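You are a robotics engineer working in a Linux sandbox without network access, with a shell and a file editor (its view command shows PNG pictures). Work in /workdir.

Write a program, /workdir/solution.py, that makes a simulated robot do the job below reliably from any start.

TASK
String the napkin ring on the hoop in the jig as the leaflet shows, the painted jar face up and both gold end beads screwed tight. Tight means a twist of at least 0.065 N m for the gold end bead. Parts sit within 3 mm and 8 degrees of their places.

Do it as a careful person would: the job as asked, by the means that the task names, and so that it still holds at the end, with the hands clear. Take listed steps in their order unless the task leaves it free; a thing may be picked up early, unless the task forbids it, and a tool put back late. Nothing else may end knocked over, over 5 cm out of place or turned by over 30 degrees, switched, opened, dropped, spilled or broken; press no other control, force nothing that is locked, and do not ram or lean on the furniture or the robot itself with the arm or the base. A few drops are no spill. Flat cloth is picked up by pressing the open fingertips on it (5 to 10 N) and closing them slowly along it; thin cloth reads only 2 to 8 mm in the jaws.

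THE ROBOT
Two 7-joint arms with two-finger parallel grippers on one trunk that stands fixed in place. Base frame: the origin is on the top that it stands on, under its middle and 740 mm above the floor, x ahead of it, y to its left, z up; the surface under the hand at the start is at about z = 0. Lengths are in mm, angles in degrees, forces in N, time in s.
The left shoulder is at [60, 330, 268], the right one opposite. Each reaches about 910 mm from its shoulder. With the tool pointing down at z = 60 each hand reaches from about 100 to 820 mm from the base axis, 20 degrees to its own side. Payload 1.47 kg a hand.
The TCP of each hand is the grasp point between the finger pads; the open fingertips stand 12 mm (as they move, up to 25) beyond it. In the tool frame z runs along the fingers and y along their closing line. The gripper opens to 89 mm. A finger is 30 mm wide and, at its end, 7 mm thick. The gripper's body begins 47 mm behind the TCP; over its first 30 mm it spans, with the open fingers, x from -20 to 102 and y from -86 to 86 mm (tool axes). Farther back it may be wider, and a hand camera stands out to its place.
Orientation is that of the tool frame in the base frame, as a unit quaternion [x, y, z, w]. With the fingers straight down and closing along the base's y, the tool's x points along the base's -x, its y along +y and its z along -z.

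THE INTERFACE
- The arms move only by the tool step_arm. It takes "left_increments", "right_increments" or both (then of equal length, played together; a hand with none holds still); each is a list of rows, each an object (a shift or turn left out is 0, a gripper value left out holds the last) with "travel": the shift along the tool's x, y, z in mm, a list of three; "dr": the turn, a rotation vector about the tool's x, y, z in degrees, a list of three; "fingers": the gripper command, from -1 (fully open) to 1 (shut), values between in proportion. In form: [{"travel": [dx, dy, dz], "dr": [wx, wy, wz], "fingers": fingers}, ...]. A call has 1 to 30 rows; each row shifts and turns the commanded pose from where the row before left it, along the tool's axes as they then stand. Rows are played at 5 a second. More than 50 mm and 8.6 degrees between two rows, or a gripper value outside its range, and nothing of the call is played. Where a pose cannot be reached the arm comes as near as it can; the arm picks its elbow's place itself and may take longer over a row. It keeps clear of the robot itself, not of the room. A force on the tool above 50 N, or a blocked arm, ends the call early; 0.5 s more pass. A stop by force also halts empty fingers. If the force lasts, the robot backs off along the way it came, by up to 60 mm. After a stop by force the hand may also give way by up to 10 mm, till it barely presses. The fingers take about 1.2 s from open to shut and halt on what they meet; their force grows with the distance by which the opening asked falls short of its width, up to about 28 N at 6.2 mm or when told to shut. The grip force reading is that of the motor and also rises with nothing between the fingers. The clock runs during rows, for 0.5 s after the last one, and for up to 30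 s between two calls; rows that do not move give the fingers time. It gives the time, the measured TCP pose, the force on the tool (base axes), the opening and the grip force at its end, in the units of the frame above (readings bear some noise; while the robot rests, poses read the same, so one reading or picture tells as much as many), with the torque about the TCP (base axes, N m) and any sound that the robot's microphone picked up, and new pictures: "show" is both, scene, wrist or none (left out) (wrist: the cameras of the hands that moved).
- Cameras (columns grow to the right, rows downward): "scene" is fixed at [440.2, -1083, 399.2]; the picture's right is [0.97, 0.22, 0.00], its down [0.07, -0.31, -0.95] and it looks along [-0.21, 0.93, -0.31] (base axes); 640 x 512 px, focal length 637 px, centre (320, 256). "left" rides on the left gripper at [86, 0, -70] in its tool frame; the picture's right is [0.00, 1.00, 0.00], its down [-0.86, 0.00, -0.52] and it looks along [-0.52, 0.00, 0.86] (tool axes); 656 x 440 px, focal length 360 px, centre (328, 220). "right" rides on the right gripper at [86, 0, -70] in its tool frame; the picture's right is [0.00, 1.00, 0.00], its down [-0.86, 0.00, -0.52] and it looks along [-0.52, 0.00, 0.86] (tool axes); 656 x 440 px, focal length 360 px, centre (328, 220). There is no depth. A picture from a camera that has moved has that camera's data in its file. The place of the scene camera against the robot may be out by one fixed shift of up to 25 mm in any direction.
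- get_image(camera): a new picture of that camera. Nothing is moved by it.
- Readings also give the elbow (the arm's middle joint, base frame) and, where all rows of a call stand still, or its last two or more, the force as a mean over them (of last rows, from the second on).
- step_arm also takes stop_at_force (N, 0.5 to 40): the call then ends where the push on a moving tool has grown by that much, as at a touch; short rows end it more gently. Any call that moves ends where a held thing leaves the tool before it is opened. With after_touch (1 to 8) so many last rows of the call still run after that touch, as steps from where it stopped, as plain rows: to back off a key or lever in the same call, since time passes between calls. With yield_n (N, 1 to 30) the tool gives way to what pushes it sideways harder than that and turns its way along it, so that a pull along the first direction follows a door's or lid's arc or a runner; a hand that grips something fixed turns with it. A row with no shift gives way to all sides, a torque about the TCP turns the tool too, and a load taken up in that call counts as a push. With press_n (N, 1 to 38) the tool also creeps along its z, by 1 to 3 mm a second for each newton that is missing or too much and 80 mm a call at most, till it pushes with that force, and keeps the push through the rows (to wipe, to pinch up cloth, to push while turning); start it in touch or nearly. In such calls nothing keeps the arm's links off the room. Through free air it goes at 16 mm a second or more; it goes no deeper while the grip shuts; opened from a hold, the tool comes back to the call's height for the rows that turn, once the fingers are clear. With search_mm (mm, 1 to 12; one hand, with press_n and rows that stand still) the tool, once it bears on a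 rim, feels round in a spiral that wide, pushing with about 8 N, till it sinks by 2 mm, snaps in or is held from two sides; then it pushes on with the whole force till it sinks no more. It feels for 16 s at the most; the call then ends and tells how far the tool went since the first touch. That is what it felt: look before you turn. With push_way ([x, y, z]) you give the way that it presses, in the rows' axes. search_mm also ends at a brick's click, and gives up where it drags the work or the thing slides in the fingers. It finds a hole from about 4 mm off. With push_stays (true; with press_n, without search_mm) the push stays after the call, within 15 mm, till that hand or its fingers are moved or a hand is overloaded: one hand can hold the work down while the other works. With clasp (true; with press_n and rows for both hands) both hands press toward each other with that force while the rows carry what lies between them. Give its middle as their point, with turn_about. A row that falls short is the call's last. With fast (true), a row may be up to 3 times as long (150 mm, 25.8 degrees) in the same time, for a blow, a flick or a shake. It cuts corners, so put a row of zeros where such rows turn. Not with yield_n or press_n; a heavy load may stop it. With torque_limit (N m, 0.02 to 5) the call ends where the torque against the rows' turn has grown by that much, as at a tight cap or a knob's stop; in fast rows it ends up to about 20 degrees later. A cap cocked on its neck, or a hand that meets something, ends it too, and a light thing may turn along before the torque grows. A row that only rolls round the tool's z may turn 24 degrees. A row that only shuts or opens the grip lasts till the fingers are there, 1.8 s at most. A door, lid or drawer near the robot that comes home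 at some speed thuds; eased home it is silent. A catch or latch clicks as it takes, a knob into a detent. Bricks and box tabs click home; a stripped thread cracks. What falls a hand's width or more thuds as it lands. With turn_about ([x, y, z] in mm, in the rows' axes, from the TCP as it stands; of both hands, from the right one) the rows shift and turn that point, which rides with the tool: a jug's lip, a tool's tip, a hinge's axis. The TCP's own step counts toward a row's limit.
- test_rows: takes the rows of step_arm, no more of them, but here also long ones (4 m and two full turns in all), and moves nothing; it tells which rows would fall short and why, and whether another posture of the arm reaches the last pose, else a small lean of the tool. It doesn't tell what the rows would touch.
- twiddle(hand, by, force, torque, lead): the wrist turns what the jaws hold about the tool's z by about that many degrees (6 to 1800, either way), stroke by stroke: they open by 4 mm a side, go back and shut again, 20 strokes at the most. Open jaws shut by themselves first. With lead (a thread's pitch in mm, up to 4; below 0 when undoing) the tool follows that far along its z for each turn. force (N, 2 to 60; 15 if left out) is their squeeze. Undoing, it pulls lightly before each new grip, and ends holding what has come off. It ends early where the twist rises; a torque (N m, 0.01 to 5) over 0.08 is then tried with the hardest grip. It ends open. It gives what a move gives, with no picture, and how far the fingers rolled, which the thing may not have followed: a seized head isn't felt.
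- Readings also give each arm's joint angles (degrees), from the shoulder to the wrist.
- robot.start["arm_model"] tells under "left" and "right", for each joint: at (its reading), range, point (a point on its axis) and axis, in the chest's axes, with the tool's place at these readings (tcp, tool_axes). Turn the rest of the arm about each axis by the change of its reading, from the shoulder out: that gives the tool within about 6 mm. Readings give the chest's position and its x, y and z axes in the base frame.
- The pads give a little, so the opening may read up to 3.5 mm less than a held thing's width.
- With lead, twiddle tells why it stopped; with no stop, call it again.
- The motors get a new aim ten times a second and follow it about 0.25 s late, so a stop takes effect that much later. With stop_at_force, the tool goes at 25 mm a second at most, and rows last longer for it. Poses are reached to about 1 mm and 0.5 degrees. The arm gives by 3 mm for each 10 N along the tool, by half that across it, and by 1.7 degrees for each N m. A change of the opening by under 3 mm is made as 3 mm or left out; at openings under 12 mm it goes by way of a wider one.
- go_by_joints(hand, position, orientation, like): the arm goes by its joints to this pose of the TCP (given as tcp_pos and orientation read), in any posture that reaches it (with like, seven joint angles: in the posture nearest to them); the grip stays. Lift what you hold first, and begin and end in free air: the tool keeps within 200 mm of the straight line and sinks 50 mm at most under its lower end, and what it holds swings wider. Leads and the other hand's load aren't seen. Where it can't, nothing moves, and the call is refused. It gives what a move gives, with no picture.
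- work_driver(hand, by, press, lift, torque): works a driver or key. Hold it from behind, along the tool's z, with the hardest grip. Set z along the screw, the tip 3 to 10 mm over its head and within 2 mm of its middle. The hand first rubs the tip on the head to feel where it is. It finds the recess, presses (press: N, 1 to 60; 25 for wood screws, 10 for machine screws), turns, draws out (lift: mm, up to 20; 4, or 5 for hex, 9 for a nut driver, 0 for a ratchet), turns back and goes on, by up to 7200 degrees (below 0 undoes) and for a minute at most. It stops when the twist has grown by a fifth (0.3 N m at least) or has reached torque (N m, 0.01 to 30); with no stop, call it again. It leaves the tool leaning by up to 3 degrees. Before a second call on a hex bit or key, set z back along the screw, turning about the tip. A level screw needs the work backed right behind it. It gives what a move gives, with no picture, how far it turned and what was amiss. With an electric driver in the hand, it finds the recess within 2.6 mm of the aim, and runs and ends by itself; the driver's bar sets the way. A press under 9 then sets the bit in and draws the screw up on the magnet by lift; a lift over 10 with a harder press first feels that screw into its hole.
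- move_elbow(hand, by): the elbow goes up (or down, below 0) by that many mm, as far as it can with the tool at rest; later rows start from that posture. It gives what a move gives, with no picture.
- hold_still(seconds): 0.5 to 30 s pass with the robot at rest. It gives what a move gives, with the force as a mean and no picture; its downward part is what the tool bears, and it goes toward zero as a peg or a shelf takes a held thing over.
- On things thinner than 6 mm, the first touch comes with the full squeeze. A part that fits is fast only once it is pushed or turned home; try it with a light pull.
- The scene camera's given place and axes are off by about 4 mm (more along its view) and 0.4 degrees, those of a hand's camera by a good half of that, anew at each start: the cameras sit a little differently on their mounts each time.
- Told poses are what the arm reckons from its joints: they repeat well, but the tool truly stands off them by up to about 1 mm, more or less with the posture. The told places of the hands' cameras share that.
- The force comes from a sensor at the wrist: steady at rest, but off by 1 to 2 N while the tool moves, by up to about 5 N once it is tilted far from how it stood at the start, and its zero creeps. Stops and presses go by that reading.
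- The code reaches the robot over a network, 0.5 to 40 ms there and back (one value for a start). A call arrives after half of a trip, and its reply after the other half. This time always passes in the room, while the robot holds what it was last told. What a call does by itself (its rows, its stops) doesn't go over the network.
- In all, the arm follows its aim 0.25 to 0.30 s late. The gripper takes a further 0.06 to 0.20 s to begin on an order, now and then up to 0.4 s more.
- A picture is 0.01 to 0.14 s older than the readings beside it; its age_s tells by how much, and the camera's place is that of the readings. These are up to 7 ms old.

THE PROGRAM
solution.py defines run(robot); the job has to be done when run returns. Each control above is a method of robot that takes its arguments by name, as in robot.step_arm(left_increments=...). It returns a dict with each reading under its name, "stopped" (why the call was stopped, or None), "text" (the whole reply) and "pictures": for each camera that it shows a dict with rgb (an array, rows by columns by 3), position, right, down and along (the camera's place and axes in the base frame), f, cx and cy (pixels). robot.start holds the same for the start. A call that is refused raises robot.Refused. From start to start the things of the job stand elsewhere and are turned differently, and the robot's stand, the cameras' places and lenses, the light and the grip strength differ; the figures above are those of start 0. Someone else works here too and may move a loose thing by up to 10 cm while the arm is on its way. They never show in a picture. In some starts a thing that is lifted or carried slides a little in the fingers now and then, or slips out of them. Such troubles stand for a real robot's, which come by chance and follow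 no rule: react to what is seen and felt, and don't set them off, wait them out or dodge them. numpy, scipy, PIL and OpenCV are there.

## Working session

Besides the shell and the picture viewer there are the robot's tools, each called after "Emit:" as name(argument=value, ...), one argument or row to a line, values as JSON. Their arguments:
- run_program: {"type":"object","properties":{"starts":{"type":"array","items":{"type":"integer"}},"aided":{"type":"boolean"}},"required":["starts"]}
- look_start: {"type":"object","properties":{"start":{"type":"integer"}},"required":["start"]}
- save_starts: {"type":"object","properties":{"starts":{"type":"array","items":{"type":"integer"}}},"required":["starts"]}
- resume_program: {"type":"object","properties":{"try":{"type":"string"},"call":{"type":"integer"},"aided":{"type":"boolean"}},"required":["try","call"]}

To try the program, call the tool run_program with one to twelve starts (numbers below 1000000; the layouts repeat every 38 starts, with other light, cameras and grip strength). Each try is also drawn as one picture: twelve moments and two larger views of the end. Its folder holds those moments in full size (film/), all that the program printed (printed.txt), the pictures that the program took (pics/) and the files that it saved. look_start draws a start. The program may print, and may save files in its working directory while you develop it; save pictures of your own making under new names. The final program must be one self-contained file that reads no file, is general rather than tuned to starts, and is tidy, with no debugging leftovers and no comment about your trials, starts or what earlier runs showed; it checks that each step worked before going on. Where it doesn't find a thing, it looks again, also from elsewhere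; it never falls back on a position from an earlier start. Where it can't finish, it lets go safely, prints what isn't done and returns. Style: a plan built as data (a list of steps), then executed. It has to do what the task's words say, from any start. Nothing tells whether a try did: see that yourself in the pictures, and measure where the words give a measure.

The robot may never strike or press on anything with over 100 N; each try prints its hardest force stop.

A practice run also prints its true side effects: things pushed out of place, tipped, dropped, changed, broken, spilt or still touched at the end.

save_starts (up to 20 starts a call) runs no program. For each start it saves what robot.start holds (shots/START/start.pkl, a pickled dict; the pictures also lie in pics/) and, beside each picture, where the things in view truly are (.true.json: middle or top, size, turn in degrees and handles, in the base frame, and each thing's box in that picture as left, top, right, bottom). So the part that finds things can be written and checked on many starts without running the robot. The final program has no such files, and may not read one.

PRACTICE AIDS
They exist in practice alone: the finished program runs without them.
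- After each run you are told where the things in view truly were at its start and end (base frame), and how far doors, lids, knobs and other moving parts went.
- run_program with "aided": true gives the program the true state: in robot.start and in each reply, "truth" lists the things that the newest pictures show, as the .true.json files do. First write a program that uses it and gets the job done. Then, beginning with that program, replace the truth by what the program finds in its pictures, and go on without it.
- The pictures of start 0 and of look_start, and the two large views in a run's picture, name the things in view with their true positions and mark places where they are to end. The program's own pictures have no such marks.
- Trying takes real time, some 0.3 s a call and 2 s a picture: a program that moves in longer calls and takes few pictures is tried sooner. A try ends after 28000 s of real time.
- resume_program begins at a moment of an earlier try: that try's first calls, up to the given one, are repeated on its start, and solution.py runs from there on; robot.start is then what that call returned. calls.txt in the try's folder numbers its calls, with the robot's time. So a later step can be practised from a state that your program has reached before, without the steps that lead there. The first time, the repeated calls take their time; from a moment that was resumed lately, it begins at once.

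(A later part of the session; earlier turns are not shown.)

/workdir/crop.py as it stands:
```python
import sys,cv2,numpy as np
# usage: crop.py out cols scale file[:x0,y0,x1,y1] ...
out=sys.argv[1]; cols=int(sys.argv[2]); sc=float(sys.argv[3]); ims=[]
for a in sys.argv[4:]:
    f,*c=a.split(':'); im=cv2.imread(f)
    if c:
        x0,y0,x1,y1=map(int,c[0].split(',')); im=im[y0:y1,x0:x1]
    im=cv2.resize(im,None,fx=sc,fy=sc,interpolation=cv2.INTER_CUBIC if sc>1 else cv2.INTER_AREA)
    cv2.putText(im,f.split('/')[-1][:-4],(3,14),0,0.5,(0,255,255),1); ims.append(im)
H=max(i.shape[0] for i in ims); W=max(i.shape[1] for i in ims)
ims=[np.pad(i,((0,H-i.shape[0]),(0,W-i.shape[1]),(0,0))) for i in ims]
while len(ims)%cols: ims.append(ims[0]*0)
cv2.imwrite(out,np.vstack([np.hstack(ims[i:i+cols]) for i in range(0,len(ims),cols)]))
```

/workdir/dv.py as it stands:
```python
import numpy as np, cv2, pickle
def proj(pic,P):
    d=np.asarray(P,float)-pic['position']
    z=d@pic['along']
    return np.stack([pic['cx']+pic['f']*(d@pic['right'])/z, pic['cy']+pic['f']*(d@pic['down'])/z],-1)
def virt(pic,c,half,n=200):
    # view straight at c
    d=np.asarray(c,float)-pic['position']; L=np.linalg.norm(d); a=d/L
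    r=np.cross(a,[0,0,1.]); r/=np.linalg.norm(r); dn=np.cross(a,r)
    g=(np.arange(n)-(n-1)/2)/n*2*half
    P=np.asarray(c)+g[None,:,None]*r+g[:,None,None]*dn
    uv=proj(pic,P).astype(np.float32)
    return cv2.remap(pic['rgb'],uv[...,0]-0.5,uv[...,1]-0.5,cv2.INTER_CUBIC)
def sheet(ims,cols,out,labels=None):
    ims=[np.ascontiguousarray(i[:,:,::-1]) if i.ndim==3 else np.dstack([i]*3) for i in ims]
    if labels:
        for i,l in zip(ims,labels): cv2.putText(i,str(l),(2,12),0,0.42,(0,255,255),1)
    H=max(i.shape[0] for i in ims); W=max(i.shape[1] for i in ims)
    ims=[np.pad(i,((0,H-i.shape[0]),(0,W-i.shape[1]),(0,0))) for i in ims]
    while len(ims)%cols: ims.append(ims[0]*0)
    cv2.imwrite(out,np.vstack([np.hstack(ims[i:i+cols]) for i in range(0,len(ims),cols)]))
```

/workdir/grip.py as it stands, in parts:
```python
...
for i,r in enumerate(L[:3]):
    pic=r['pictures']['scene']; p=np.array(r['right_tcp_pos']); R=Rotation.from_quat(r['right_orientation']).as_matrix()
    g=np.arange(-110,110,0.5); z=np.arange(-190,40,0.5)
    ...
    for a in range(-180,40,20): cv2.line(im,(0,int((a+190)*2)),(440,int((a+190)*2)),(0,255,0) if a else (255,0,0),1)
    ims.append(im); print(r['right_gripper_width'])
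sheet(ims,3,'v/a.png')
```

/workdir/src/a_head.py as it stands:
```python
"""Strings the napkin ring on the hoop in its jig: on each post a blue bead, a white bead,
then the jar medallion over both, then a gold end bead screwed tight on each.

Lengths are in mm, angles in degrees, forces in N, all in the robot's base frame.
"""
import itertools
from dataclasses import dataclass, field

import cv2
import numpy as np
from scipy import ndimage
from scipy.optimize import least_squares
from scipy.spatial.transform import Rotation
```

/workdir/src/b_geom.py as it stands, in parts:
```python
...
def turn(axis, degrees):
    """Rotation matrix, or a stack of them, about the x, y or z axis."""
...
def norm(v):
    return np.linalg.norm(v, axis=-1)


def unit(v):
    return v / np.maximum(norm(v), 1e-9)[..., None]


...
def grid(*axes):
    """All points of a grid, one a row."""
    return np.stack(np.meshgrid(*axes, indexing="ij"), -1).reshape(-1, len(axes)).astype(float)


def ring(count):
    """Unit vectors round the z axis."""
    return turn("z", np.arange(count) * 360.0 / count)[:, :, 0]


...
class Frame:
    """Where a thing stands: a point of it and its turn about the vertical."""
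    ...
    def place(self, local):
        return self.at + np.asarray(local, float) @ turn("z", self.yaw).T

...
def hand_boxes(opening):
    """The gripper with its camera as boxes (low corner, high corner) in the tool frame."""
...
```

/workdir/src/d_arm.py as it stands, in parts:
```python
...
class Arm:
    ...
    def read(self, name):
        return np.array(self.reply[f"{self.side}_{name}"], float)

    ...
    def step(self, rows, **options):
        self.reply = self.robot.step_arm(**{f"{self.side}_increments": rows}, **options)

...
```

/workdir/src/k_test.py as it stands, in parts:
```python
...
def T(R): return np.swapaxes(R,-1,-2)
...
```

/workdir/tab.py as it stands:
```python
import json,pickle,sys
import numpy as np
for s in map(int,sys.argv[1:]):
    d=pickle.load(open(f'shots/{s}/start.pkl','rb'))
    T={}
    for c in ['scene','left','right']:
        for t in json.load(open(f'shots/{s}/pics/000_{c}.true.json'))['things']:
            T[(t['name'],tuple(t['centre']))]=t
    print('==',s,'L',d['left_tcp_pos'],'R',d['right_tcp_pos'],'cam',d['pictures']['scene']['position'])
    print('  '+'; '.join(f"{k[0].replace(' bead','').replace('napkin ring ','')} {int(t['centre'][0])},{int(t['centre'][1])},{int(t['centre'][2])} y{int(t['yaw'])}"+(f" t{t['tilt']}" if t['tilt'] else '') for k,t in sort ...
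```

```bash
cd /workdir
python3 - <<'E'
from dv import *
import glob
from scipy.spatial.transform import Rotation as Ro
nomR=np.array([[0,1,0],[-0.8547,0,-0.5191],[-0.5191,0,0.8547]])
for f in sorted(glob.glob('runs/010_*/log.pkl'))[:5]:
    log,truth,st=pickle.load(open(f,'rb'))
    for side in ('left','right'):
        A=[]
        for s,pic,r in log:
            if s!=side: continue
            R=Ro.from_quat(r[s+'_orientation']).as_matrix(); p=np.array(r[s+'_tcp_pos'])
            C=np.array([pic['right'],pic['down'],pic['along']])@R
            A.append(np.r_[(pic['position']-p)@R,np.degrees(Ro.from_matrix(nomR.T@C).as_rotvec()),pic['f']])
        A=np.array(A); print(side,A.mean(0).round(2),A.std(0).round(2),r[side+'_gripper_width'])
log,truth,st=pickle.load(open('runs/010_start132/log.pkl','rb'))
im=log[4][1]['rgb'][265:440,20:220]
im=cv2.resize((255*(im/255.)**0.5).astype(np.uint8),None,fx=4,fy=4,interpolation=cv2.INTER_CUBIC)
for a in range(0,200,20): cv2.line(im,(a*4,0),(a*4,8),(255,0,0)); cv2.putText(im,str(a+20),(a*4,20),0,0.4,(255,0,0))
for a in range(15,175,20): cv2.line(im,(0,a*4),(8,a*4),(255,0,0)); cv2.putText(im,str(a+265),(10,a*4),0,0.4,(255,0,0))
sheet([im],1,'v/a.png')
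E
```

```text
left [ 8.633e+01  1.000e-02 -7.062e+01  0.000e+00 -9.000e-02  0.000e+00
  3.602e+02] [0.13 0.13 0.2  0.05 0.02 0.06 0.  ] 88.8
right [ 8.536e+01  8.700e-01 -6.826e+01  7.000e-02 -1.300e-01  0.000e+00
  3.602e+02] [0.3  0.23 0.11 0.04 0.02 0.06 0.  ] 88.8
left [ 8.591e+01  3.700e-01 -7.091e+01  3.000e-02 -5.000e-02  6.000e-02
  3.602e+02] [0.16 0.15 0.07 0.02 0.02 0.03 0.  ] 88.8
right [ 8.461e+01 -1.500e-01 -6.934e+01  5.000e-02 -3.000e-02  8.000e-02
  3.602e+02] [0.19 0.2  0.36 0.08 0.01 0.06 0.  ] 88.8
left [ 8.570e+01  2.000e-01 -7.095e+01 -1.000e-02 -1.600e-01 -6.000e-02
  3.602e+02] [0.25 0.1  0.24 0.03 0.05 0.05 0.  ] 88.8
right [ 8.422e+01 -5.600e-01 -6.877e+01  2.000e-02 -1.300e-01 -8.000e-02
  3.602e+02] [0.2  0.19 0.19 0.03 0.03 0.05 0.  ] 88.8
left [ 8.557e+01  1.300e-01 -7.111e+01  6.000e-02 -1.500e-01  8.000e-02
  3.602e+02] [0.24 0.28 0.25 0.01 0.07 0.01 0.  ] 88.9
right [ 8.404e+01 -4.500e-01 -6.862e+01  5.000e-02 -1.800e-01  9.000e-02
  3.602e+02] [0.11 0.22 0.13 0.01 0.03 0.03 0.  ] 88.9
left [ 8.585e+01  3.700e-01 -7.099e+01 -3.000e-02 -2.400e-01 -3.000e-02
  3.602e+02] [0.19 0.09 0.12 0.02 0.04 0.   0.  ] 88.8
right [ 8.413e+01  2.000e-02 -6.869e+01 -6.000e-02 -2.000e-01 -7.000e-02
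  3.602e+02] [0.27 0.31 0.21 0.14 0.06 0.04 0.  ] 88.8
```

View /workdir/v/a.png

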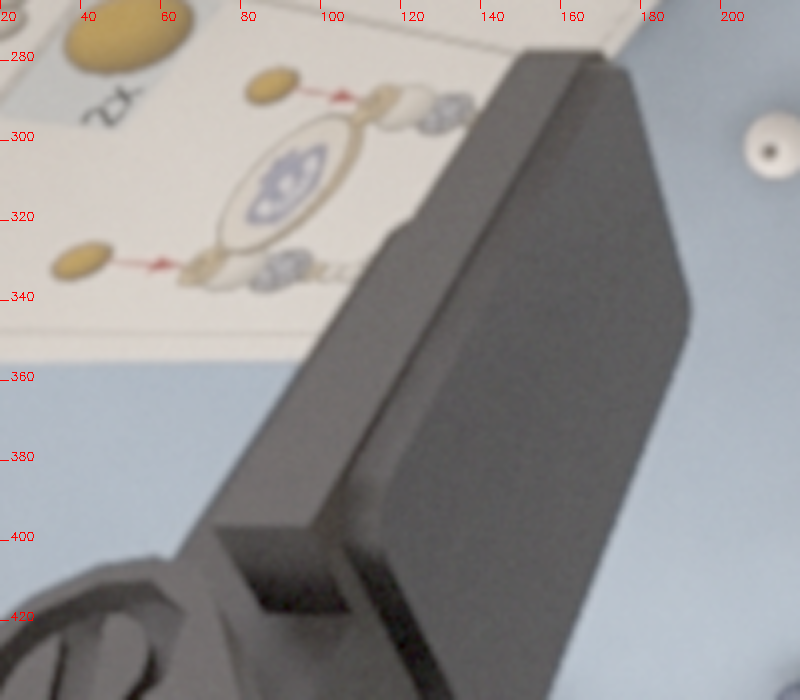

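```bash
cd /workdir; cat > src/c1_view.py <<'E'

# ---------------------------------------------------------------- pictures

CAMERA_AT = np.array([86.0, 0.0, -70.0])
CAMERA_TILT = 31.27
CAMERA_AXES = np.array([[0.0, 1, 0], [-1, 0, 0], [0, 0, 1]]) @ turn("y", CAMERA_TILT)
TABLE_HUE = np.array([-0.17, 0.14])


def sample(image, uv):
    """An image's values at pixel places of any shape; NaN outside it."""
    rows = np.float32(uv - 0.5).reshape(-1, uv.shape[-2], 2)
    values = cv2.remap(image, rows, None, cv2.INTER_LINEAR, borderValue=(np.nan,) * 4)
    return values.reshape(uv.shape[:-1] + image.shape[2:])


class View:
    """A picture with its camera. Its tones are brightness and two hues, as logarithms relative to the table."""

    def __init__(self, picture, at, axes, table=None):
        self.at, self.axes, self.f = at, axes, picture["f"]
        self.middle = np.array([picture["cx"], picture["cy"]])
        self.rgb = np.float32(picture["rgb"])
        r, g, b = np.log(self.rgb + 6).transpose(2, 0, 1)
        tones = np.dstack([0.3 * r + 0.55 * g + 0.15 * b, r - g, b - g])
        self.table = self.table_tone(tones, table)
        self.tones = np.float32(tones - self.table)

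    @staticmethod
    def table_tone(tones, known):
        few = cv2.blur(tones, (5, 5))[::4, ::4].reshape(-1, 3)
        hue = TABLE_HUE if known is None else known[1:]
        for spread in (0.2, 0.12, 0.07) if known is None else (0.1, 0.06):
            like = few[(norm(few[:, 1:] - hue) < spread) & (few[:, 0] > 4.1)]
            if len(like) < 600:
                return np.r_[4.9, TABLE_HUE] if known is None else known
            hue = np.median(like[:, 1:], 0)
        return np.r_[np.percentile(like[:, 0], 60), hue]

    def project(self, points):
        local = (points - self.at) @ self.axes.T
        depth = local[..., 2:]
        return np.where(depth > 20, self.middle + self.f * local[..., :2] / np.maximum(depth, 20), -1e4)

    def at_points(self, points, image=None):
        return sample(self.tones if image is None else image, self.project(points))

    def way_to(self, point):
        return unit(point - self.at)

    def slide(self, point, z):
        """The point at height z that shows at the same pixel."""
        return self.at + (point - self.at) * (z - self.at[2]) / (point[2] - self.at[2])

    def facing(self, point):
        """Two unit vectors square to the line of sight to a point."""
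        way = self.way_to(point)
        right = unit(np.cross(self.axes[1], way))
        return np.array([right, np.cross(way, right)])

    def hide(self, corners):
        """Blanks the convex body with these corners."""
        uv = self.project(corners)
        hull = cv2.convexHull(np.int32(np.round(uv[uv[:, 0] > -1e4])))
        self.tones[cv2.fillConvexPoly(np.zeros(self.tones.shape[:2], np.uint8), hull, 1) > 0] = np.nan


def find_edges(image, uv, normals, reach, rising=False):
    """How far along each normal the nearest strong edge lies (pixels), and how strong it is."""
    steps = np.arange(-reach - 2, reach + 2.01, 0.25)
    profile = sample(image, uv[:, None] + steps[:, None] * normals[:, None]).reshape(len(uv), len(steps), -1)
    slope = ndimage.gaussian_filter1d(profile, 2.5, axis=1, order=1, truncate=3)[:, 7:-7] * 4
    slope = np.nan_to_num(slope[..., 0] if rising else norm(slope))
    steps, rows = steps[7:-7], np.arange(len(uv))
    peak = 1 + np.argmax((slope * np.exp(-0.4 * (steps / reach) ** 2))[:, 1:-1], 1)
    before, top, after = slope[rows, peak - 1], slope[rows, peak], slope[rows, peak + 1]
    shift = np.clip(0.5 * (before - after) / np.minimum(before - 2 * top + after, -1e-9), -2, 2)
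    return steps[peak] + 0.25 * shift, np.where(np.isnan(profile).any((1, 2)), 0, top)


def fit_outline(outline, images, guess, spread, reaches, weak, rising=False):
    """Fits an outline to the edges in images. outline(x) gives, for each image, the pixel places of
    its points and of points a little further along it. Returns x and the share of points on an edge."""
    x = guess = np.asarray(guess, float)
    for reach in reaches:
        targets, normals, weights = [], [], []
        for image, (uv, further) in zip(images, outline(x)):
            normal = unit(further - uv) @ [[0, -1], [1, 0]]
            offset, strength = find_edges(image, uv, normal, reach, rising)
            targets.append(uv + offset[:, None] * normal)
            normals.append(normal)
            weights.append(np.clip(strength / weak - 1, 0, 1))
        targets, normals, weights = map(np.concatenate, (targets, normals, weights))

        def misses(x):
            return np.sum((np.vstack([uv for uv, _ in outline(x)]) - targets) * normals, 1)

        x = least_squares(lambda x: np.r_[misses(x) * weights, 0.5 * (x - guess) / spread], x,
                          loss="cauchy", f_scale=0.15 * reach + 0.2, diff_step=1e-6, max_nfev=20).x
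    return x, np.mean((np.abs(misses(x)) < 0.9) & (weights > 0))


class Mount:
    """How the camera truly sits on the hand, found from where the open fingers show in its pictures."""

    EDGES = np.array([[[15, -51.4, -1], [15, -51.4, 11]],
                      [[15, -50.5, 12.4], [15, -47, 12.4]],
                      [[11, -44.4, 11.4], [-10, -44.4, 11.4]],
                      [[-14.5, -44.4, 6], [-14.5, -44.4, -18]]], float)

    def __init__(self):
        self.at, self.axes, self.table = CAMERA_AT, CAMERA_AXES, None

    @staticmethod
    def placed(x):
        return CAMERA_AT + x[:3], CAMERA_AXES @ Rotation.from_rotvec(x[3:], degrees=True).as_matrix()

    def calibrate(self, pictures):
        edges = np.vstack([self.EDGES, self.EDGES[:, ::-1] * [1, -1, 1]])
        points = np.vstack([np.linspace(a, b, 12) for a, b in edges])
        further = points + np.repeat(unit(edges[:, 1] - edges[:, 0]), 12, 0)
        camera = View(pictures[0], self.at, self.axes)

        def outline(x):
            camera.at, camera.axes = self.placed(x)
            return [(camera.project(points), camera.project(further))] * len(pictures)

        images = [np.float32(picture["rgb"]).mean(2) for picture in pictures]
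        darkest = ndimage.gaussian_filter(np.minimum(np.mean(images, 0), 90), 1.5)
        spread = np.array([3, 3, 3, 0.05, 0.05, 0.2])
        shifts = grid(*[np.arange(-6, 6.1, 1.0)] * 3)
        scores = []
        for shift in shifts:
            uv, ahead = outline(np.r_[shift, 0, 0, 0])[0]
            out = 2.5 * unit(ahead - uv) @ [[0, -1], [1, 0]]
            scores.append(np.nansum(sample(darkest, uv + out) - sample(darkest, uv - out)))
        guess = np.r_[shifts[np.argmax(scores)], 0, 0, 0]
        x, share = fit_outline(outline, images, guess, spread, (4, 2, 1.5), 4.0, rising=True)
        self.at, self.axes = self.placed(x)
        self.debug = x, share, points, further
        return share > 0.6

    def view(self, picture, p, R, opening):
        view = View(picture, p + R @ self.at, self.axes @ R.T, self.table)
        self.table = view.table
        for low, high in hand_boxes(opening)[4:]:
            view.hide(p + grid(*zip(low - 0.4, high + 0.4)) @ R.T)
        return view

E
cat > t_cal.py <<'E'
exec(open('src/a_head.py').read()+open('src/b_geom.py').read()+open('src/c1_view.py').read())
import pickle,glob
np.set_printoptions(suppress=True,linewidth=200,precision=2)
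X=[];O=[]
sets=[]
for f in sorted(glob.glob('runs/010_*/log.pkl')):
    log,truth,st=pickle.load(open(f,'rb'))
    for side in ('left','right'): sets.append([p for s,p,r in log if s==side])
for s in range(40):
    d=pickle.load(open(f'shots/{s}/start.pkl','rb'))
    for side in ('left','right'): sets.append([d['pictures'][side]])
for pics in sets:
    m=Mount(); ok=m.calibrate(pics); x,share,P,F=m.debug
    v=View(pics[0],m.at,m.axes); uv=v.project(P); n=unit(v.project(F)-uv)@[[0,-1],[1,0]]
    o,st=find_edges(v.rgb.mean(2),uv,n,2,True)
    X.append(np.r_[x,share,pics[0]['f']]); O.append(o)
X=np.array(X); O=np.array(O)
print(X[:8]); print('mean',X.mean(0),'std',X.std(0),'min',X.min(0),'max',X.max(0))
print(np.median(O,0).reshape(8,12)); print(np.std(np.median(O.reshape(-1,8,12),2),0))
E
time python3 t_cal.py
```

```text
[[  2.49  -3.23   2.05   1.14   2.47   2.22   0.66 360.2 ]
 [  0.3    1.91   8.7    0.01   1.84  -0.25   0.64 360.2 ]
 [  3.97   0.75   6.52  -0.01   3.13  -0.02   0.61 360.2 ]
 [  4.29  -0.37  11.41  -0.01   4.95   0.21   0.58 360.2 ]
 [  3.23   0.7   12.92   0.01   5.16  -0.05   0.58 360.2 ]
 [  6.17   0.5    0.76   0.01   2.71   0.08   0.66 360.2 ]
 [  7.33  -1.37  10.89   0.     4.94   0.01   0.6  360.2 ]
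 [  1.63  -1.76   5.54   0.     2.25  -0.22   0.67 360.2 ]]
mean [  0.05   0.04   2.96   0.02   0.63   0.02   0.56 360.2 ] std [2.62 1.44 3.14 0.14 1.33 0.35 0.09 0.  ] min [ -4.9   -3.91  -3.39  -0.28  -0.    -1.48   0.42 360.2 ] max [  8.78   3.64  12.92   1.14   5.16   2.22   0.75 360.2 ]
[[ 1.54  1.48  1.45  1.42  1.35  1.27  1.2   1.    1.1   1.07  1.09  0.8 ]
 [-0.08 -0.07 -0.07 -0.07 -0.06 -0.07 -0.06 -0.06 -0.08 -0.08 -0.09 -0.11]
 [ 2.49  2.3   2.32  2.27  2.25  2.11  2.    1.92  1.9   1.84  1.82  1.81]
 [ 0.24  0.2   0.2   0.2   0.14  0.1   0.09  0.08  0.04 -0.02 -0.29 -2.  ]
 [ 0.28  0.44  0.39  0.35  0.44  0.71  0.88  0.89  1.11  1.08  1.23  1.24]
 [-0.1  -0.08 -0.07 -0.07 -0.06 -0.06 -0.05 -0.06 -0.06 -0.06 -0.07 -0.07]
 [ 1.77  1.86  1.94  1.96  2.05  2.08  2.08  2.25  2.43  2.5   2.5   2.5 ]
 [-2.   -0.27 -0.02  0.06  0.05  0.1   0.13  0.15  0.2   0.24  0.28  0.25]]
[0.74 0.24 0.61 0.41 0.79 0.43 0.66 0.45]
real	0m19.327s
user	0m18.819s
sys	0m0.619s
```

```bash
cd /workdir; python3 - <<'E'
s=open('src/c1_view.py').read()
a=s.index("        x = least_squares(lambda x"); b=s.index("    return x, np.mean((np.abs(misses(x))")
s=s[:a]+'''        miss = misses(x)
        slopes = np.column_stack([(misses(x + step) - miss) / step.sum() for step in np.diag(spread) * 0.01])
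        change = np.zeros(len(x))
        for width in np.geomspace(reach, 0.15 * reach + 0.2, 8):
            weighted = slopes.T * weights / (1 + ((miss + slopes @ change) / width) ** 2) ** 2
            change = -np.linalg.solve(weighted @ slopes + np.diag(spread ** -2.0),
                                      weighted @ miss + (x - guess) / spread ** 2)
        x = x + change
'''+s[b:]
s=s.replace("    x = guess = np.asarray(guess, float)\n","    x, guess, spread = (np.array(a, float) for a in (guess, guess, spread))\n")
open('src/c1_view.py','w').write(s)
h=open('src/a_head.py').read().replace("from scipy.optimize import least_squares\n","")
open('src/a_head.py','w').write(h)
E
cat > t_cal.py <<'E'
exec(open('src/a_head.py').read()+open('src/b_geom.py').read()+open('src/c1_view.py').read())
import pickle,glob
np.set_printoptions(suppress=True,linewidth=200,precision=2)
sets=[]
for f in sorted(glob.glob('runs/010_*/log.pkl')):
    log,truth,st=pickle.load(open(f,'rb'))
    for side in ('left','right'): sets.append([p for s,p,r in log if s==side])
for s in range(40):
    d=pickle.load(open(f'shots/{s}/start.pkl','rb'))
    for side in ('left','right'): sets.append([d['pictures'][side]])
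Mount.EDGES[3,1,2]=-12
Mount.EDGES[0,0,2]=2
Mount.EDGES[2,:,2]=12.2
for it in range(5):
  X=[];O=[];UV=[]
  for pics in sets:
    m=Mount(); ok=m.calibrate(pics); x,share,P,F=m.debug
    v=View(pics[0],m.at,m.axes); uv=v.project(P); n=unit(v.project(F)-uv)@[[0,-1],[1,0]]
    o,st=find_edges(v.rgb.mean(2),uv,n,3,True)
    X.append(np.r_[x,share]); O.append(o)
  X=np.array(X); O=np.array(O)
  o=np.median(O,0).reshape(2,4,12); o=(o[0]+o[1][:,::-1])/2
  print('mean',X.mean(0),'std',X.std(0)); 
  m=Mount(); mean=X.mean(0)[:6]*[1,0,1,0,1,0]; v=View(pics[0],*m.placed(mean)); v0=View(pics[0],m.at,m.axes)
  for e,free in enumerate((1,2,2,0)):
    E=Mount.EDGES[e]; P=np.linspace(E[0],E[1],12); t=unit(E[1]-E[0]); uv=v.project(P); n=unit(v.project(P+t)-uv)@[[0,-1],[1,0]]
    tgt=uv+o[e][:,None]*n; d=np.eye(3)[free]
    k=np.sum((v0.project(P+d)-v0.project(P))*n,1); need=np.sum((tgt-v0.project(P))*n,1)/k
    c=np.polyfit(np.linspace(0,1,12),need,1 if e!=1 else 0); Mount.EDGES[e,:,free]+=np.polyval(c,[0,1])
print(Mount.EDGES.tolist().__repr__()[:0],Mount.EDGES.reshape(4,6)); print(o); print(np.std(np.median(O.reshape(-1,8,12),2),0)); print(X[:10],X[:,6].min())
E
time python3 t_cal.py
```

```text
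mean [-0.34  0.08  1.69 -0.   -0.    0.01  0.73] std [1.91 1.33 2.28 0.01 0.   0.13 0.04]
mean [ 0.04  0.08 -0.06 -0.   -0.    0.02  0.97] std [1.93 1.34 2.29 0.01 0.   0.14 0.04]
mean [-0.    0.08  0.   -0.    0.    0.02  0.98] std [1.93 1.34 2.29 0.01 0.   0.14 0.04]
mean [-0.    0.08  0.   -0.    0.    0.02  0.98] std [1.93 1.34 2.29 0.01 0.   0.14 0.04]
mean [-0.    0.08  0.   -0.    0.    0.02  0.98] std [1.93 1.34 2.29 0.01 0.   0.14 0.04]
 [[ 15.   -52.32   2.    15.   -52.15  11.  ]
 [ 15.   -50.5   11.05  15.   -47.    11.05]
 [ 11.   -44.4   10.7  -10.   -44.4   10.6 ]
 [-14.06 -44.4    6.   -14.02 -44.4  -12.  ]]
[[-0.13 -0.12 -0.07 -0.02  0.02  0.06  0.11  0.14  0.19  0.23  0.05 -0.57]
 [ 0.01  0.01  0.02  0.02  0.02  0.01  0.    0.   -0.01 -0.02 -0.05 -0.03]
 [ 0.01  0.01  0.01 -0.01  0.01  0.01  0.01 -0.    0.01  0.01  0.02  0.  ]
 [ 0.01 -0.01  0.01  0.    0.02  0.01  0.01  0.02  0.    0.   -0.    0.01]]
[0.25 0.16 0.08 0.15 0.27 0.26 0.1  0.14]
[[ 0.41  2.28 -3.01 -0.01  0.    0.17  0.93]
 [-0.89  1.85  3.81  0.01 -0.01 -0.21  0.97]
 [ 1.18  0.79 -0.41  0.01  0.01 -0.02  0.98]
 [-0.62 -0.38  2.23 -0.02  0.    0.2   0.96]
 [-1.8   0.74  3.51  0.    0.   -0.06  0.99]
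 [ 3.71  0.5  -5.84 -0.02  0.    0.07  0.98]
 [ 2.48 -1.31  1.39  0.01  0.   -0.02  0.99]
 [-0.13 -1.81 -0.07  0.02  0.   -0.2   0.98]
 [-1.23 -1.52  1.03 -0.01 -0.    0.17  1.  ]
 [ 2.21 -2.47  0.05 -0.02 -0.    0.26  0.99]] 0.7083333333333334
real	1m33.665s
user	1m32.065s
sys	0m1.780s
```

```bash
cd /workdir; python3 - <<'E'
s=open('src/c1_view.py').read()
a=s.index("    EDGES = np.array("); b=s.index("    def __init__(self):\n        self.at, self.axes, self.table")
s=s[:a]+'''    EDGES = np.array([[[15, -52.29, 2], [15, -52.22, 9.5]],
                      [[15, -50.5, 11.05], [15, -47, 11.05]],
                      [[11, -44.4, 10.7], [-10, -44.4, 10.6]],
                      [[-14.06, -44.4, 6], [-14.02, -44.4, -12]]], float)

'''+s[b:]
open('src/c1_view.py','w').write(s)
E
cat > t_cal2.py <<'E'
exec(open('src/a_head.py').read()+open('src/b_geom.py').read()+open('src/c1_view.py').read())
import pickle,glob
from scipy.optimize import least_squares
np.set_printoptions(suppress=True,linewidth=200,precision=2)
for side in ('left','right'):
    X=[];Tt=[]
    for s in range(40):
        d=pickle.load(open(f'shots/{s}/start.pkl','rb')); m=Mount(); m.calibrate([d['pictures'][side]]); X.append(m.debug[0])
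        Tt.append((d['pictures'][side]['position']-np.array(d[side+'_tcp_pos']))@Rotation.from_quat(d[side+'_orientation']).as_matrix()-CAMERA_AT)
    print(side,np.mean(X,0),np.mean(Tt,0),np.std(Tt,0))
L=pickle.load(open('runs/005_start0/log.pkl','rb'))[:16]
m=Mount(); m.calibrate([l[2]['pictures']['right'] for l in L[:8]]); print('fingers',m.debug[:2])
poses=[(np.array(l[3]['right_tcp_pos']),Rotation.from_quat(l[3]['right_orientation']).as_matrix()) for l in L]
views=[m.view(l[2]['pictures']['right'],*p,88.8) for l,p in zip(L,poses)]
def circle(v,c,r):
    e=v.facing(c); a=ring(48)[:,:2]; Ld=norm(c-v.at); rr=r/np.sqrt(1-(r/Ld)**2)
    P=c+rr*a@e; return v.project(P), v.project(P+0.1*(a@[[0,1],[-1,0]])@e)
obs=[]
for v in views:
    c0=np.array([496,-490,7.]); e=v.facing(c0)
    x,sh=fit_outline(lambda x:[circle(v,c0+x[:2]@e,x[2])],[v.tones[...,2]],[0,0,7],[3,3,1],(5,3,2),0.04)
    obs.append(v.project(c0+x[:2]@e)); print(x,round(sh,2),end='|')
def res(x,sel):
    at,ax=Mount.placed(x[:6]); out=[]
    for i in sel:
        v,(p,R),o=views[i],poses[i],obs[i]
        v.at,v.axes=p+R@at,ax@R.T; out.append(v.project(x[6:])-o)
    return np.r_[np.ravel(out),x[3:6]/0.3*0.5,x[:3]*0.02]
print()
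for sel in (range(16),range(8)):
    r=least_squares(res,np.r_[m.debug[0],496,-490,7],args=(sel,)); print(r.x,np.std(r.fun)); 
    r=least_squares(lambda c:res(np.r_[m.debug[0],c],sel),[496,-490,7]); print(' fixed',r.x,np.std(r.fun),r.fun[:-6].round(1))
E
python3 t_cal2.py
```

```text
left [-0.12 -0.14 -0.2   0.    0.    0.01] [-0.39 -0.04 -0.88] [0.34 0.3  0.28]
right [-0.19  0.39  0.42 -0.    0.    0.01] [-0.37 -0.23  1.45] [0.65 0.52 0.3 ]
fingers (array([-1.73, -2.23, -0.41,  0.02, -0.  , -0.2 ]), np.float64(0.9869791666666666))
[-1.72  0.21  6.39] 0.94|[-1.73 -0.32  6.54] 0.79|[-0.73 -1.15  6.51] 0.96|[ 1.03 -1.13  6.46] 0.92|[ 1.4  -0.42  6.33] 0.94|[1.12 0.31 6.3 ] 0.9|[-0.21  0.61  6.32] 1.0|[-0.95  0.22  6.31] 0.96|[-0.67 -0.47  6.28] 0.94|[0.22 0.28 6.26] 0.98|[1.13 0.17 6.3 ] 0.98|[ 1.19 -0.48  6.45] 0.94|[ 0.68 -0.74  6.46] 0.9|[-0.47 -1.08  6.47] 0.92|[-0.96 -1.19  6.01] 0.85|[-1.82 -0.23  6.32] 0.85|
[   2.38   -2.41   -2.52   -0.08    0.04    0.04  496.29 -491.45    4.62] 0.5068980970964685
 fixed [ 496.27 -491.4     6.56] 0.5581771322425707 [ 0.7 -0.7  1.2 -1.3  1.  -0.4 -0.5 -0.1 -0.  -0.2  0.1 -0.1  1.   0.2  0.3  0.8 -0.3  1.4  0.1  0.   0.1 -0.4  0.5 -0.1  0.3 -0.5  0.4  0.  -0.5  0.9  0.9 -0. ]
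[ -15.55   -2.14    4.82    0.04    0.03   -0.02  496.28 -491.24   16.19] 0.45583122842415486
 fixed [ 496.33 -491.44    6.69] 0.5399841419903163 [ 0.6 -0.4  1.1 -1.   0.9 -0.2 -0.5  0.   0.1 -0.1  0.3  0.1  1.1  0.5  0.4  1.1]
```

```bash
cd /workdir; cat >> t_cal2.py <<'E'
print('--- told camera based')
D=[(l[2]['pictures']['right']['position']-p)-R@CAMERA_AT for l,(p,R) in zip(L,poses)]; print(np.array(D).T)
poses=[(l[2]['pictures']['right']['position']-R@CAMERA_AT,R) for l,(p,R) in zip(L,poses)]
for sel in (range(16),range(8)):
    r=least_squares(res,np.r_[m.debug[0],496,-490,7],args=(sel,)); print(r.x,np.std(r.fun)); 
    r=least_squares(lambda c:res(np.r_[m.debug[0],c],sel),[496,-490,7]); print(' fixed',r.x,np.std(r.fun),r.fun[:-6].round(1))
E
python3 t_cal2.py | sed -n '/---/,$p'
```

```text
--- told camera based
[[ 0.82  0.91  0.41  0.5   0.44  0.5   0.92  0.87  0.63  0.54  0.57  0.62  0.34  0.52  0.77  0.53]
 [-0.63 -0.31 -0.1  -0.38 -0.6  -0.68 -0.7  -0.72 -0.72 -0.77 -0.73 -0.4  -0.27  0.08 -0.56 -0.69]
 [-1.24 -1.54 -0.96 -1.41 -1.17 -1.68 -1.56 -1.33 -1.56 -0.91 -1.03 -1.   -1.28 -1.18 -1.11 -1.05]]
[  15.05   -2.74  -12.3    -0.01    0.05    0.01  496.95 -492.14    0.03] 0.6256527565063374
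 fixed [ 496.89 -491.92    5.5 ] 0.6706002815844049 [ 1.  -0.7  1.3 -1.1  0.6 -1.2 -0.5  0.1 -0.2 -0.3  0.1  0.6  0.4  0.7  0.3  0.7 -0.   2.3  0.3 -0.5 -0.2 -0.6  0.7 -0.2  0.2 -0.5  0.2 -0.4 -0.2  0.9  1.3  0. ]
[ -23.6    -2.03   -4.12    0.03    0.04   -0.01  496.93 -491.6    32.58] 0.49705921215037796
 fixed [ 497.   -491.92    5.6 ] 0.5783730537832579 [ 1.  -0.4  1.2 -0.8  0.3 -1.1 -0.6  0.2 -0.2 -0.3  0.2  0.6  0.6  0.9  0.4  0.9]
```

```bash
cd /workdir
cat > ld.py <<'E'
import pickle,glob,os
import dv
np.set_printoptions(suppress=True,linewidth=200,precision=2)
def load(f):
    log,truth,st=pickle.load(open(f,'rb')); views=[]
    for side in ('left','right'):
        m=Mount(); m.calibrate([p for s,p,r in log if s==side])
        for s,p,r in log:
            if s==side: views.append(m.view(p,np.array(r[s+'_tcp_pos']),Rotation.from_quat(r[s+'_orientation']).as_matrix(),88.8))
    return views,truth
FILES=sorted(glob.glob('runs/010_*/log.pkl'))
E
cat > t_col.py <<'E'
exec(open('src/a_head.py').read()+open('src/b_geom.py').read()+open('src/c1_view.py').read()+open('ld.py').read())
S={}; ims=[]; tabs=[]
for f in FILES:
    views,truth=load(f)
    tabs+=[v.table for v in views]
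    pat=[]
    for t in truth:
        c=np.array(t['centre']); F=Frame(c*[1,1,0],t['yaw']); n=t['name']
        for v in views:
            if 'bead' in n and 'board' not in n:
                P=c+(ring(12)[:,:2]*t['size'][0]*0.27)@v.facing(c)
            elif 'board' in n: P=F.place(grid([-42,-20,20,42],[-45,0,45] if 'bead' in n else [-50,-5],[8]))
            elif 'hoop' in n: P=F.place(grid([-20,0,20],[-10,10],[30]))
            elif 'leaflet' in n: P=F.place(grid(np.linspace(-200,200,12),[-90],[10]))
            else: P=F.place(grid([-18,18],[-5,0,5],[24]))
            x=v.at_points(P)
            if np.isfinite(x).all(): S.setdefault(n,[]).append(np.r_[np.median(x,0),x[:,0].std()])
    P=grid(np.arange(900,-50,-2.),np.arange(560,-600,-2.),[8]).reshape(475,580,3)
    T=np.array([v.at_points(P) for v in views]); W=np.array([-norm(P[...,:2]-v.at[:2]) for v in views]); W[np.isnan(T[...,0])]=-1e9
    best=np.take_along_axis(T,W.argmax(0)[None,...,None],0)[0]
    l,a,b=np.nan_to_num(best,nan=-3).transpose(2,0,1); g=l-0.3*a-0.15*b
    ims.append(np.uint8(np.clip(np.exp(np.dstack([g+a,g,g+b]))*[110,130,150],0,255)))
print('table',np.mean(tabs,0),np.min(tabs,0),np.max(tabs,0))
for n,x in S.items(): print(n,len(x),*[np.percentile(np.array(x)[:,k],[15,30,50,70,85]) for k in range(4)])
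dv.sheet(ims[:6],3,'v/a.png')
E
python3 t_col.py
```

```text
table [ 4.99 -0.09  0.08] [ 4.78 -0.21  0.05] [ 5.2  -0.04  0.16]
white bead 91 [0.13 0.17 0.23 0.27 0.32] [0.15 0.15 0.16 0.16 0.18] [-0.18 -0.16 -0.15 -0.15 -0.15] [0.08 0.11 0.16 0.2  0.27]
blue bead 79 [-0.69 -0.61 -0.51 -0.44 -0.36] [0.05 0.05 0.06 0.08 0.1 ] [0.05 0.06 0.07 0.09 0.11] [0.2  0.24 0.32 0.43 0.55]
jar medallion 39 [0.37 0.4  0.43 0.46 0.49] [0.11 0.14 0.16 0.17 0.18] [-0.16 -0.16 -0.15 -0.14 -0.12] [0.01 0.02 0.04 0.07 0.18]
gold end bead 94 [-0.48 -0.43 -0.33 -0.22 -0.14] [0.27 0.28 0.3  0.32 0.33] [-0.9  -0.83 -0.75 -0.66 -0.59] [0.2  0.23 0.3  0.34 0.37]
napkin ring leaflet 10 [0.14 0.17 0.18 0.2  0.22] [0.15 0.15 0.15 0.15 0.16] [-0.17 -0.17 -0.17 -0.16 -0.16] [0.07 0.08 0.09 0.11 0.13]
brass hoop 37 [-0.55 -0.47 -0.41 -0.38 -0.35] [0.32 0.33 0.34 0.36 0.38] [-0.32 -0.3  -0.27 -0.26 -0.25] [0.02 0.03 0.03 0.04 0.04]
pink bead 95 [-0.3  -0.27 -0.24 -0.2  -0.14] [0.67 0.69 0.7  0.72 0.72] [0.08 0.09 0.1  0.1  0.11] [0.1  0.16 0.21 0.34 0.51]
bead board 28 [-0.    0.02  0.05  0.07  0.09] [0.32 0.32 0.33 0.33 0.33] [-0.45 -0.44 -0.44 -0.43 -0.42] [0.03 0.04 0.05 0.06 0.07]
medallion board 30 [-0.02  0.01  0.04  0.06  0.08] [0.32 0.32 0.33 0.34 0.34] [-0.47 -0.46 -0.44 -0.43 -0.43] [0.05 0.06 0.06 0.08 0.1 ]
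```

View /workdir/v/a.png

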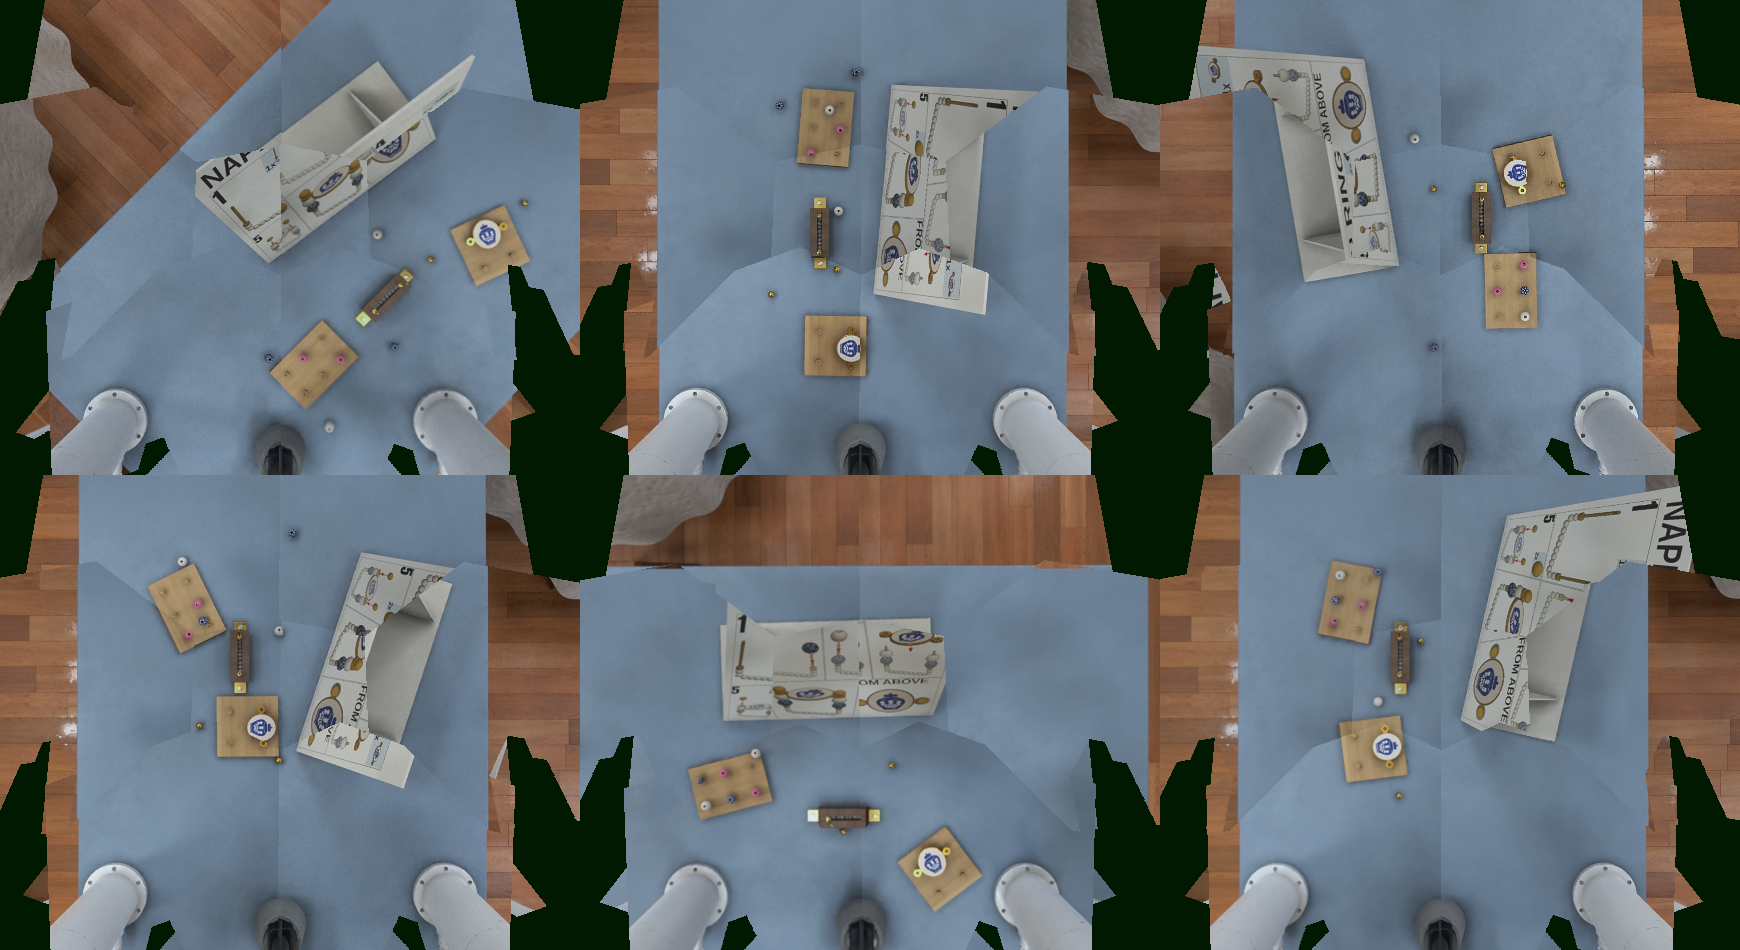

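```bash
cd /workdir; cat > t_dim.py <<'E'
exec(open('src/a_head.py').read()+open('src/b_geom.py').read()+open('src/c1_view.py').read()+open('ld.py').read())
L=pickle.load(open('runs/004_start0/log.pkl','rb'))[:6]
m=Mount(); m.calibrate([l[2]['pictures']['right'] for l in L])
V=[m.view(l[2]['pictures']['right'],np.array(l[3]['right_tcp_pos']),Rotation.from_quat(l[3]['right_orientation']).as_matrix(),88.8) for l in L]
def ortho(v,F,z,w,h,s=6,vert=False):
    P=grid(np.arange(h,-h,-1/s),np.arange(-w,w,1/s),[z])[:,[1,0,2]]
    if vert: P=P[:,[0,2,1]]*[1,0,1]+[0,0,z]
    im=np.uint8(np.nan_to_num(v.at_points(F.place(P).reshape(2*h*s,2*w*s,3),v.rgb))).copy()
    for a in range(-w//10*10+10,w,10):
        for b in range(-h//10*10+10,h,10): cv2.circle(im,((a+w)*s,(h-b)*s),1 if a or b else 3,(255,0,0),-1)
    return im
H=Frame(np.array([308,-209,0.]),-45); M=Frame(np.array([436,-409,0.]),-65)
print([H.local(v.at).round() for v in V[:3]])
dv.sheet([ortho(V[1],H,30,75,32,4),ortho(V[2],H,30,75,32,4),ortho(V[1],H,55,75,32,4,True),ortho(V[2],H,55,75,32,4,True),ortho(V[4],M,24,50,32),ortho(V[2],H,2,75,48,4)],2,'v/a.png')
E
python3 t_dim.py
```

```text
[array([ 153., -133.,  271.]), array([  2., -84., 200.]), array([  3., -56., 171.])]
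```

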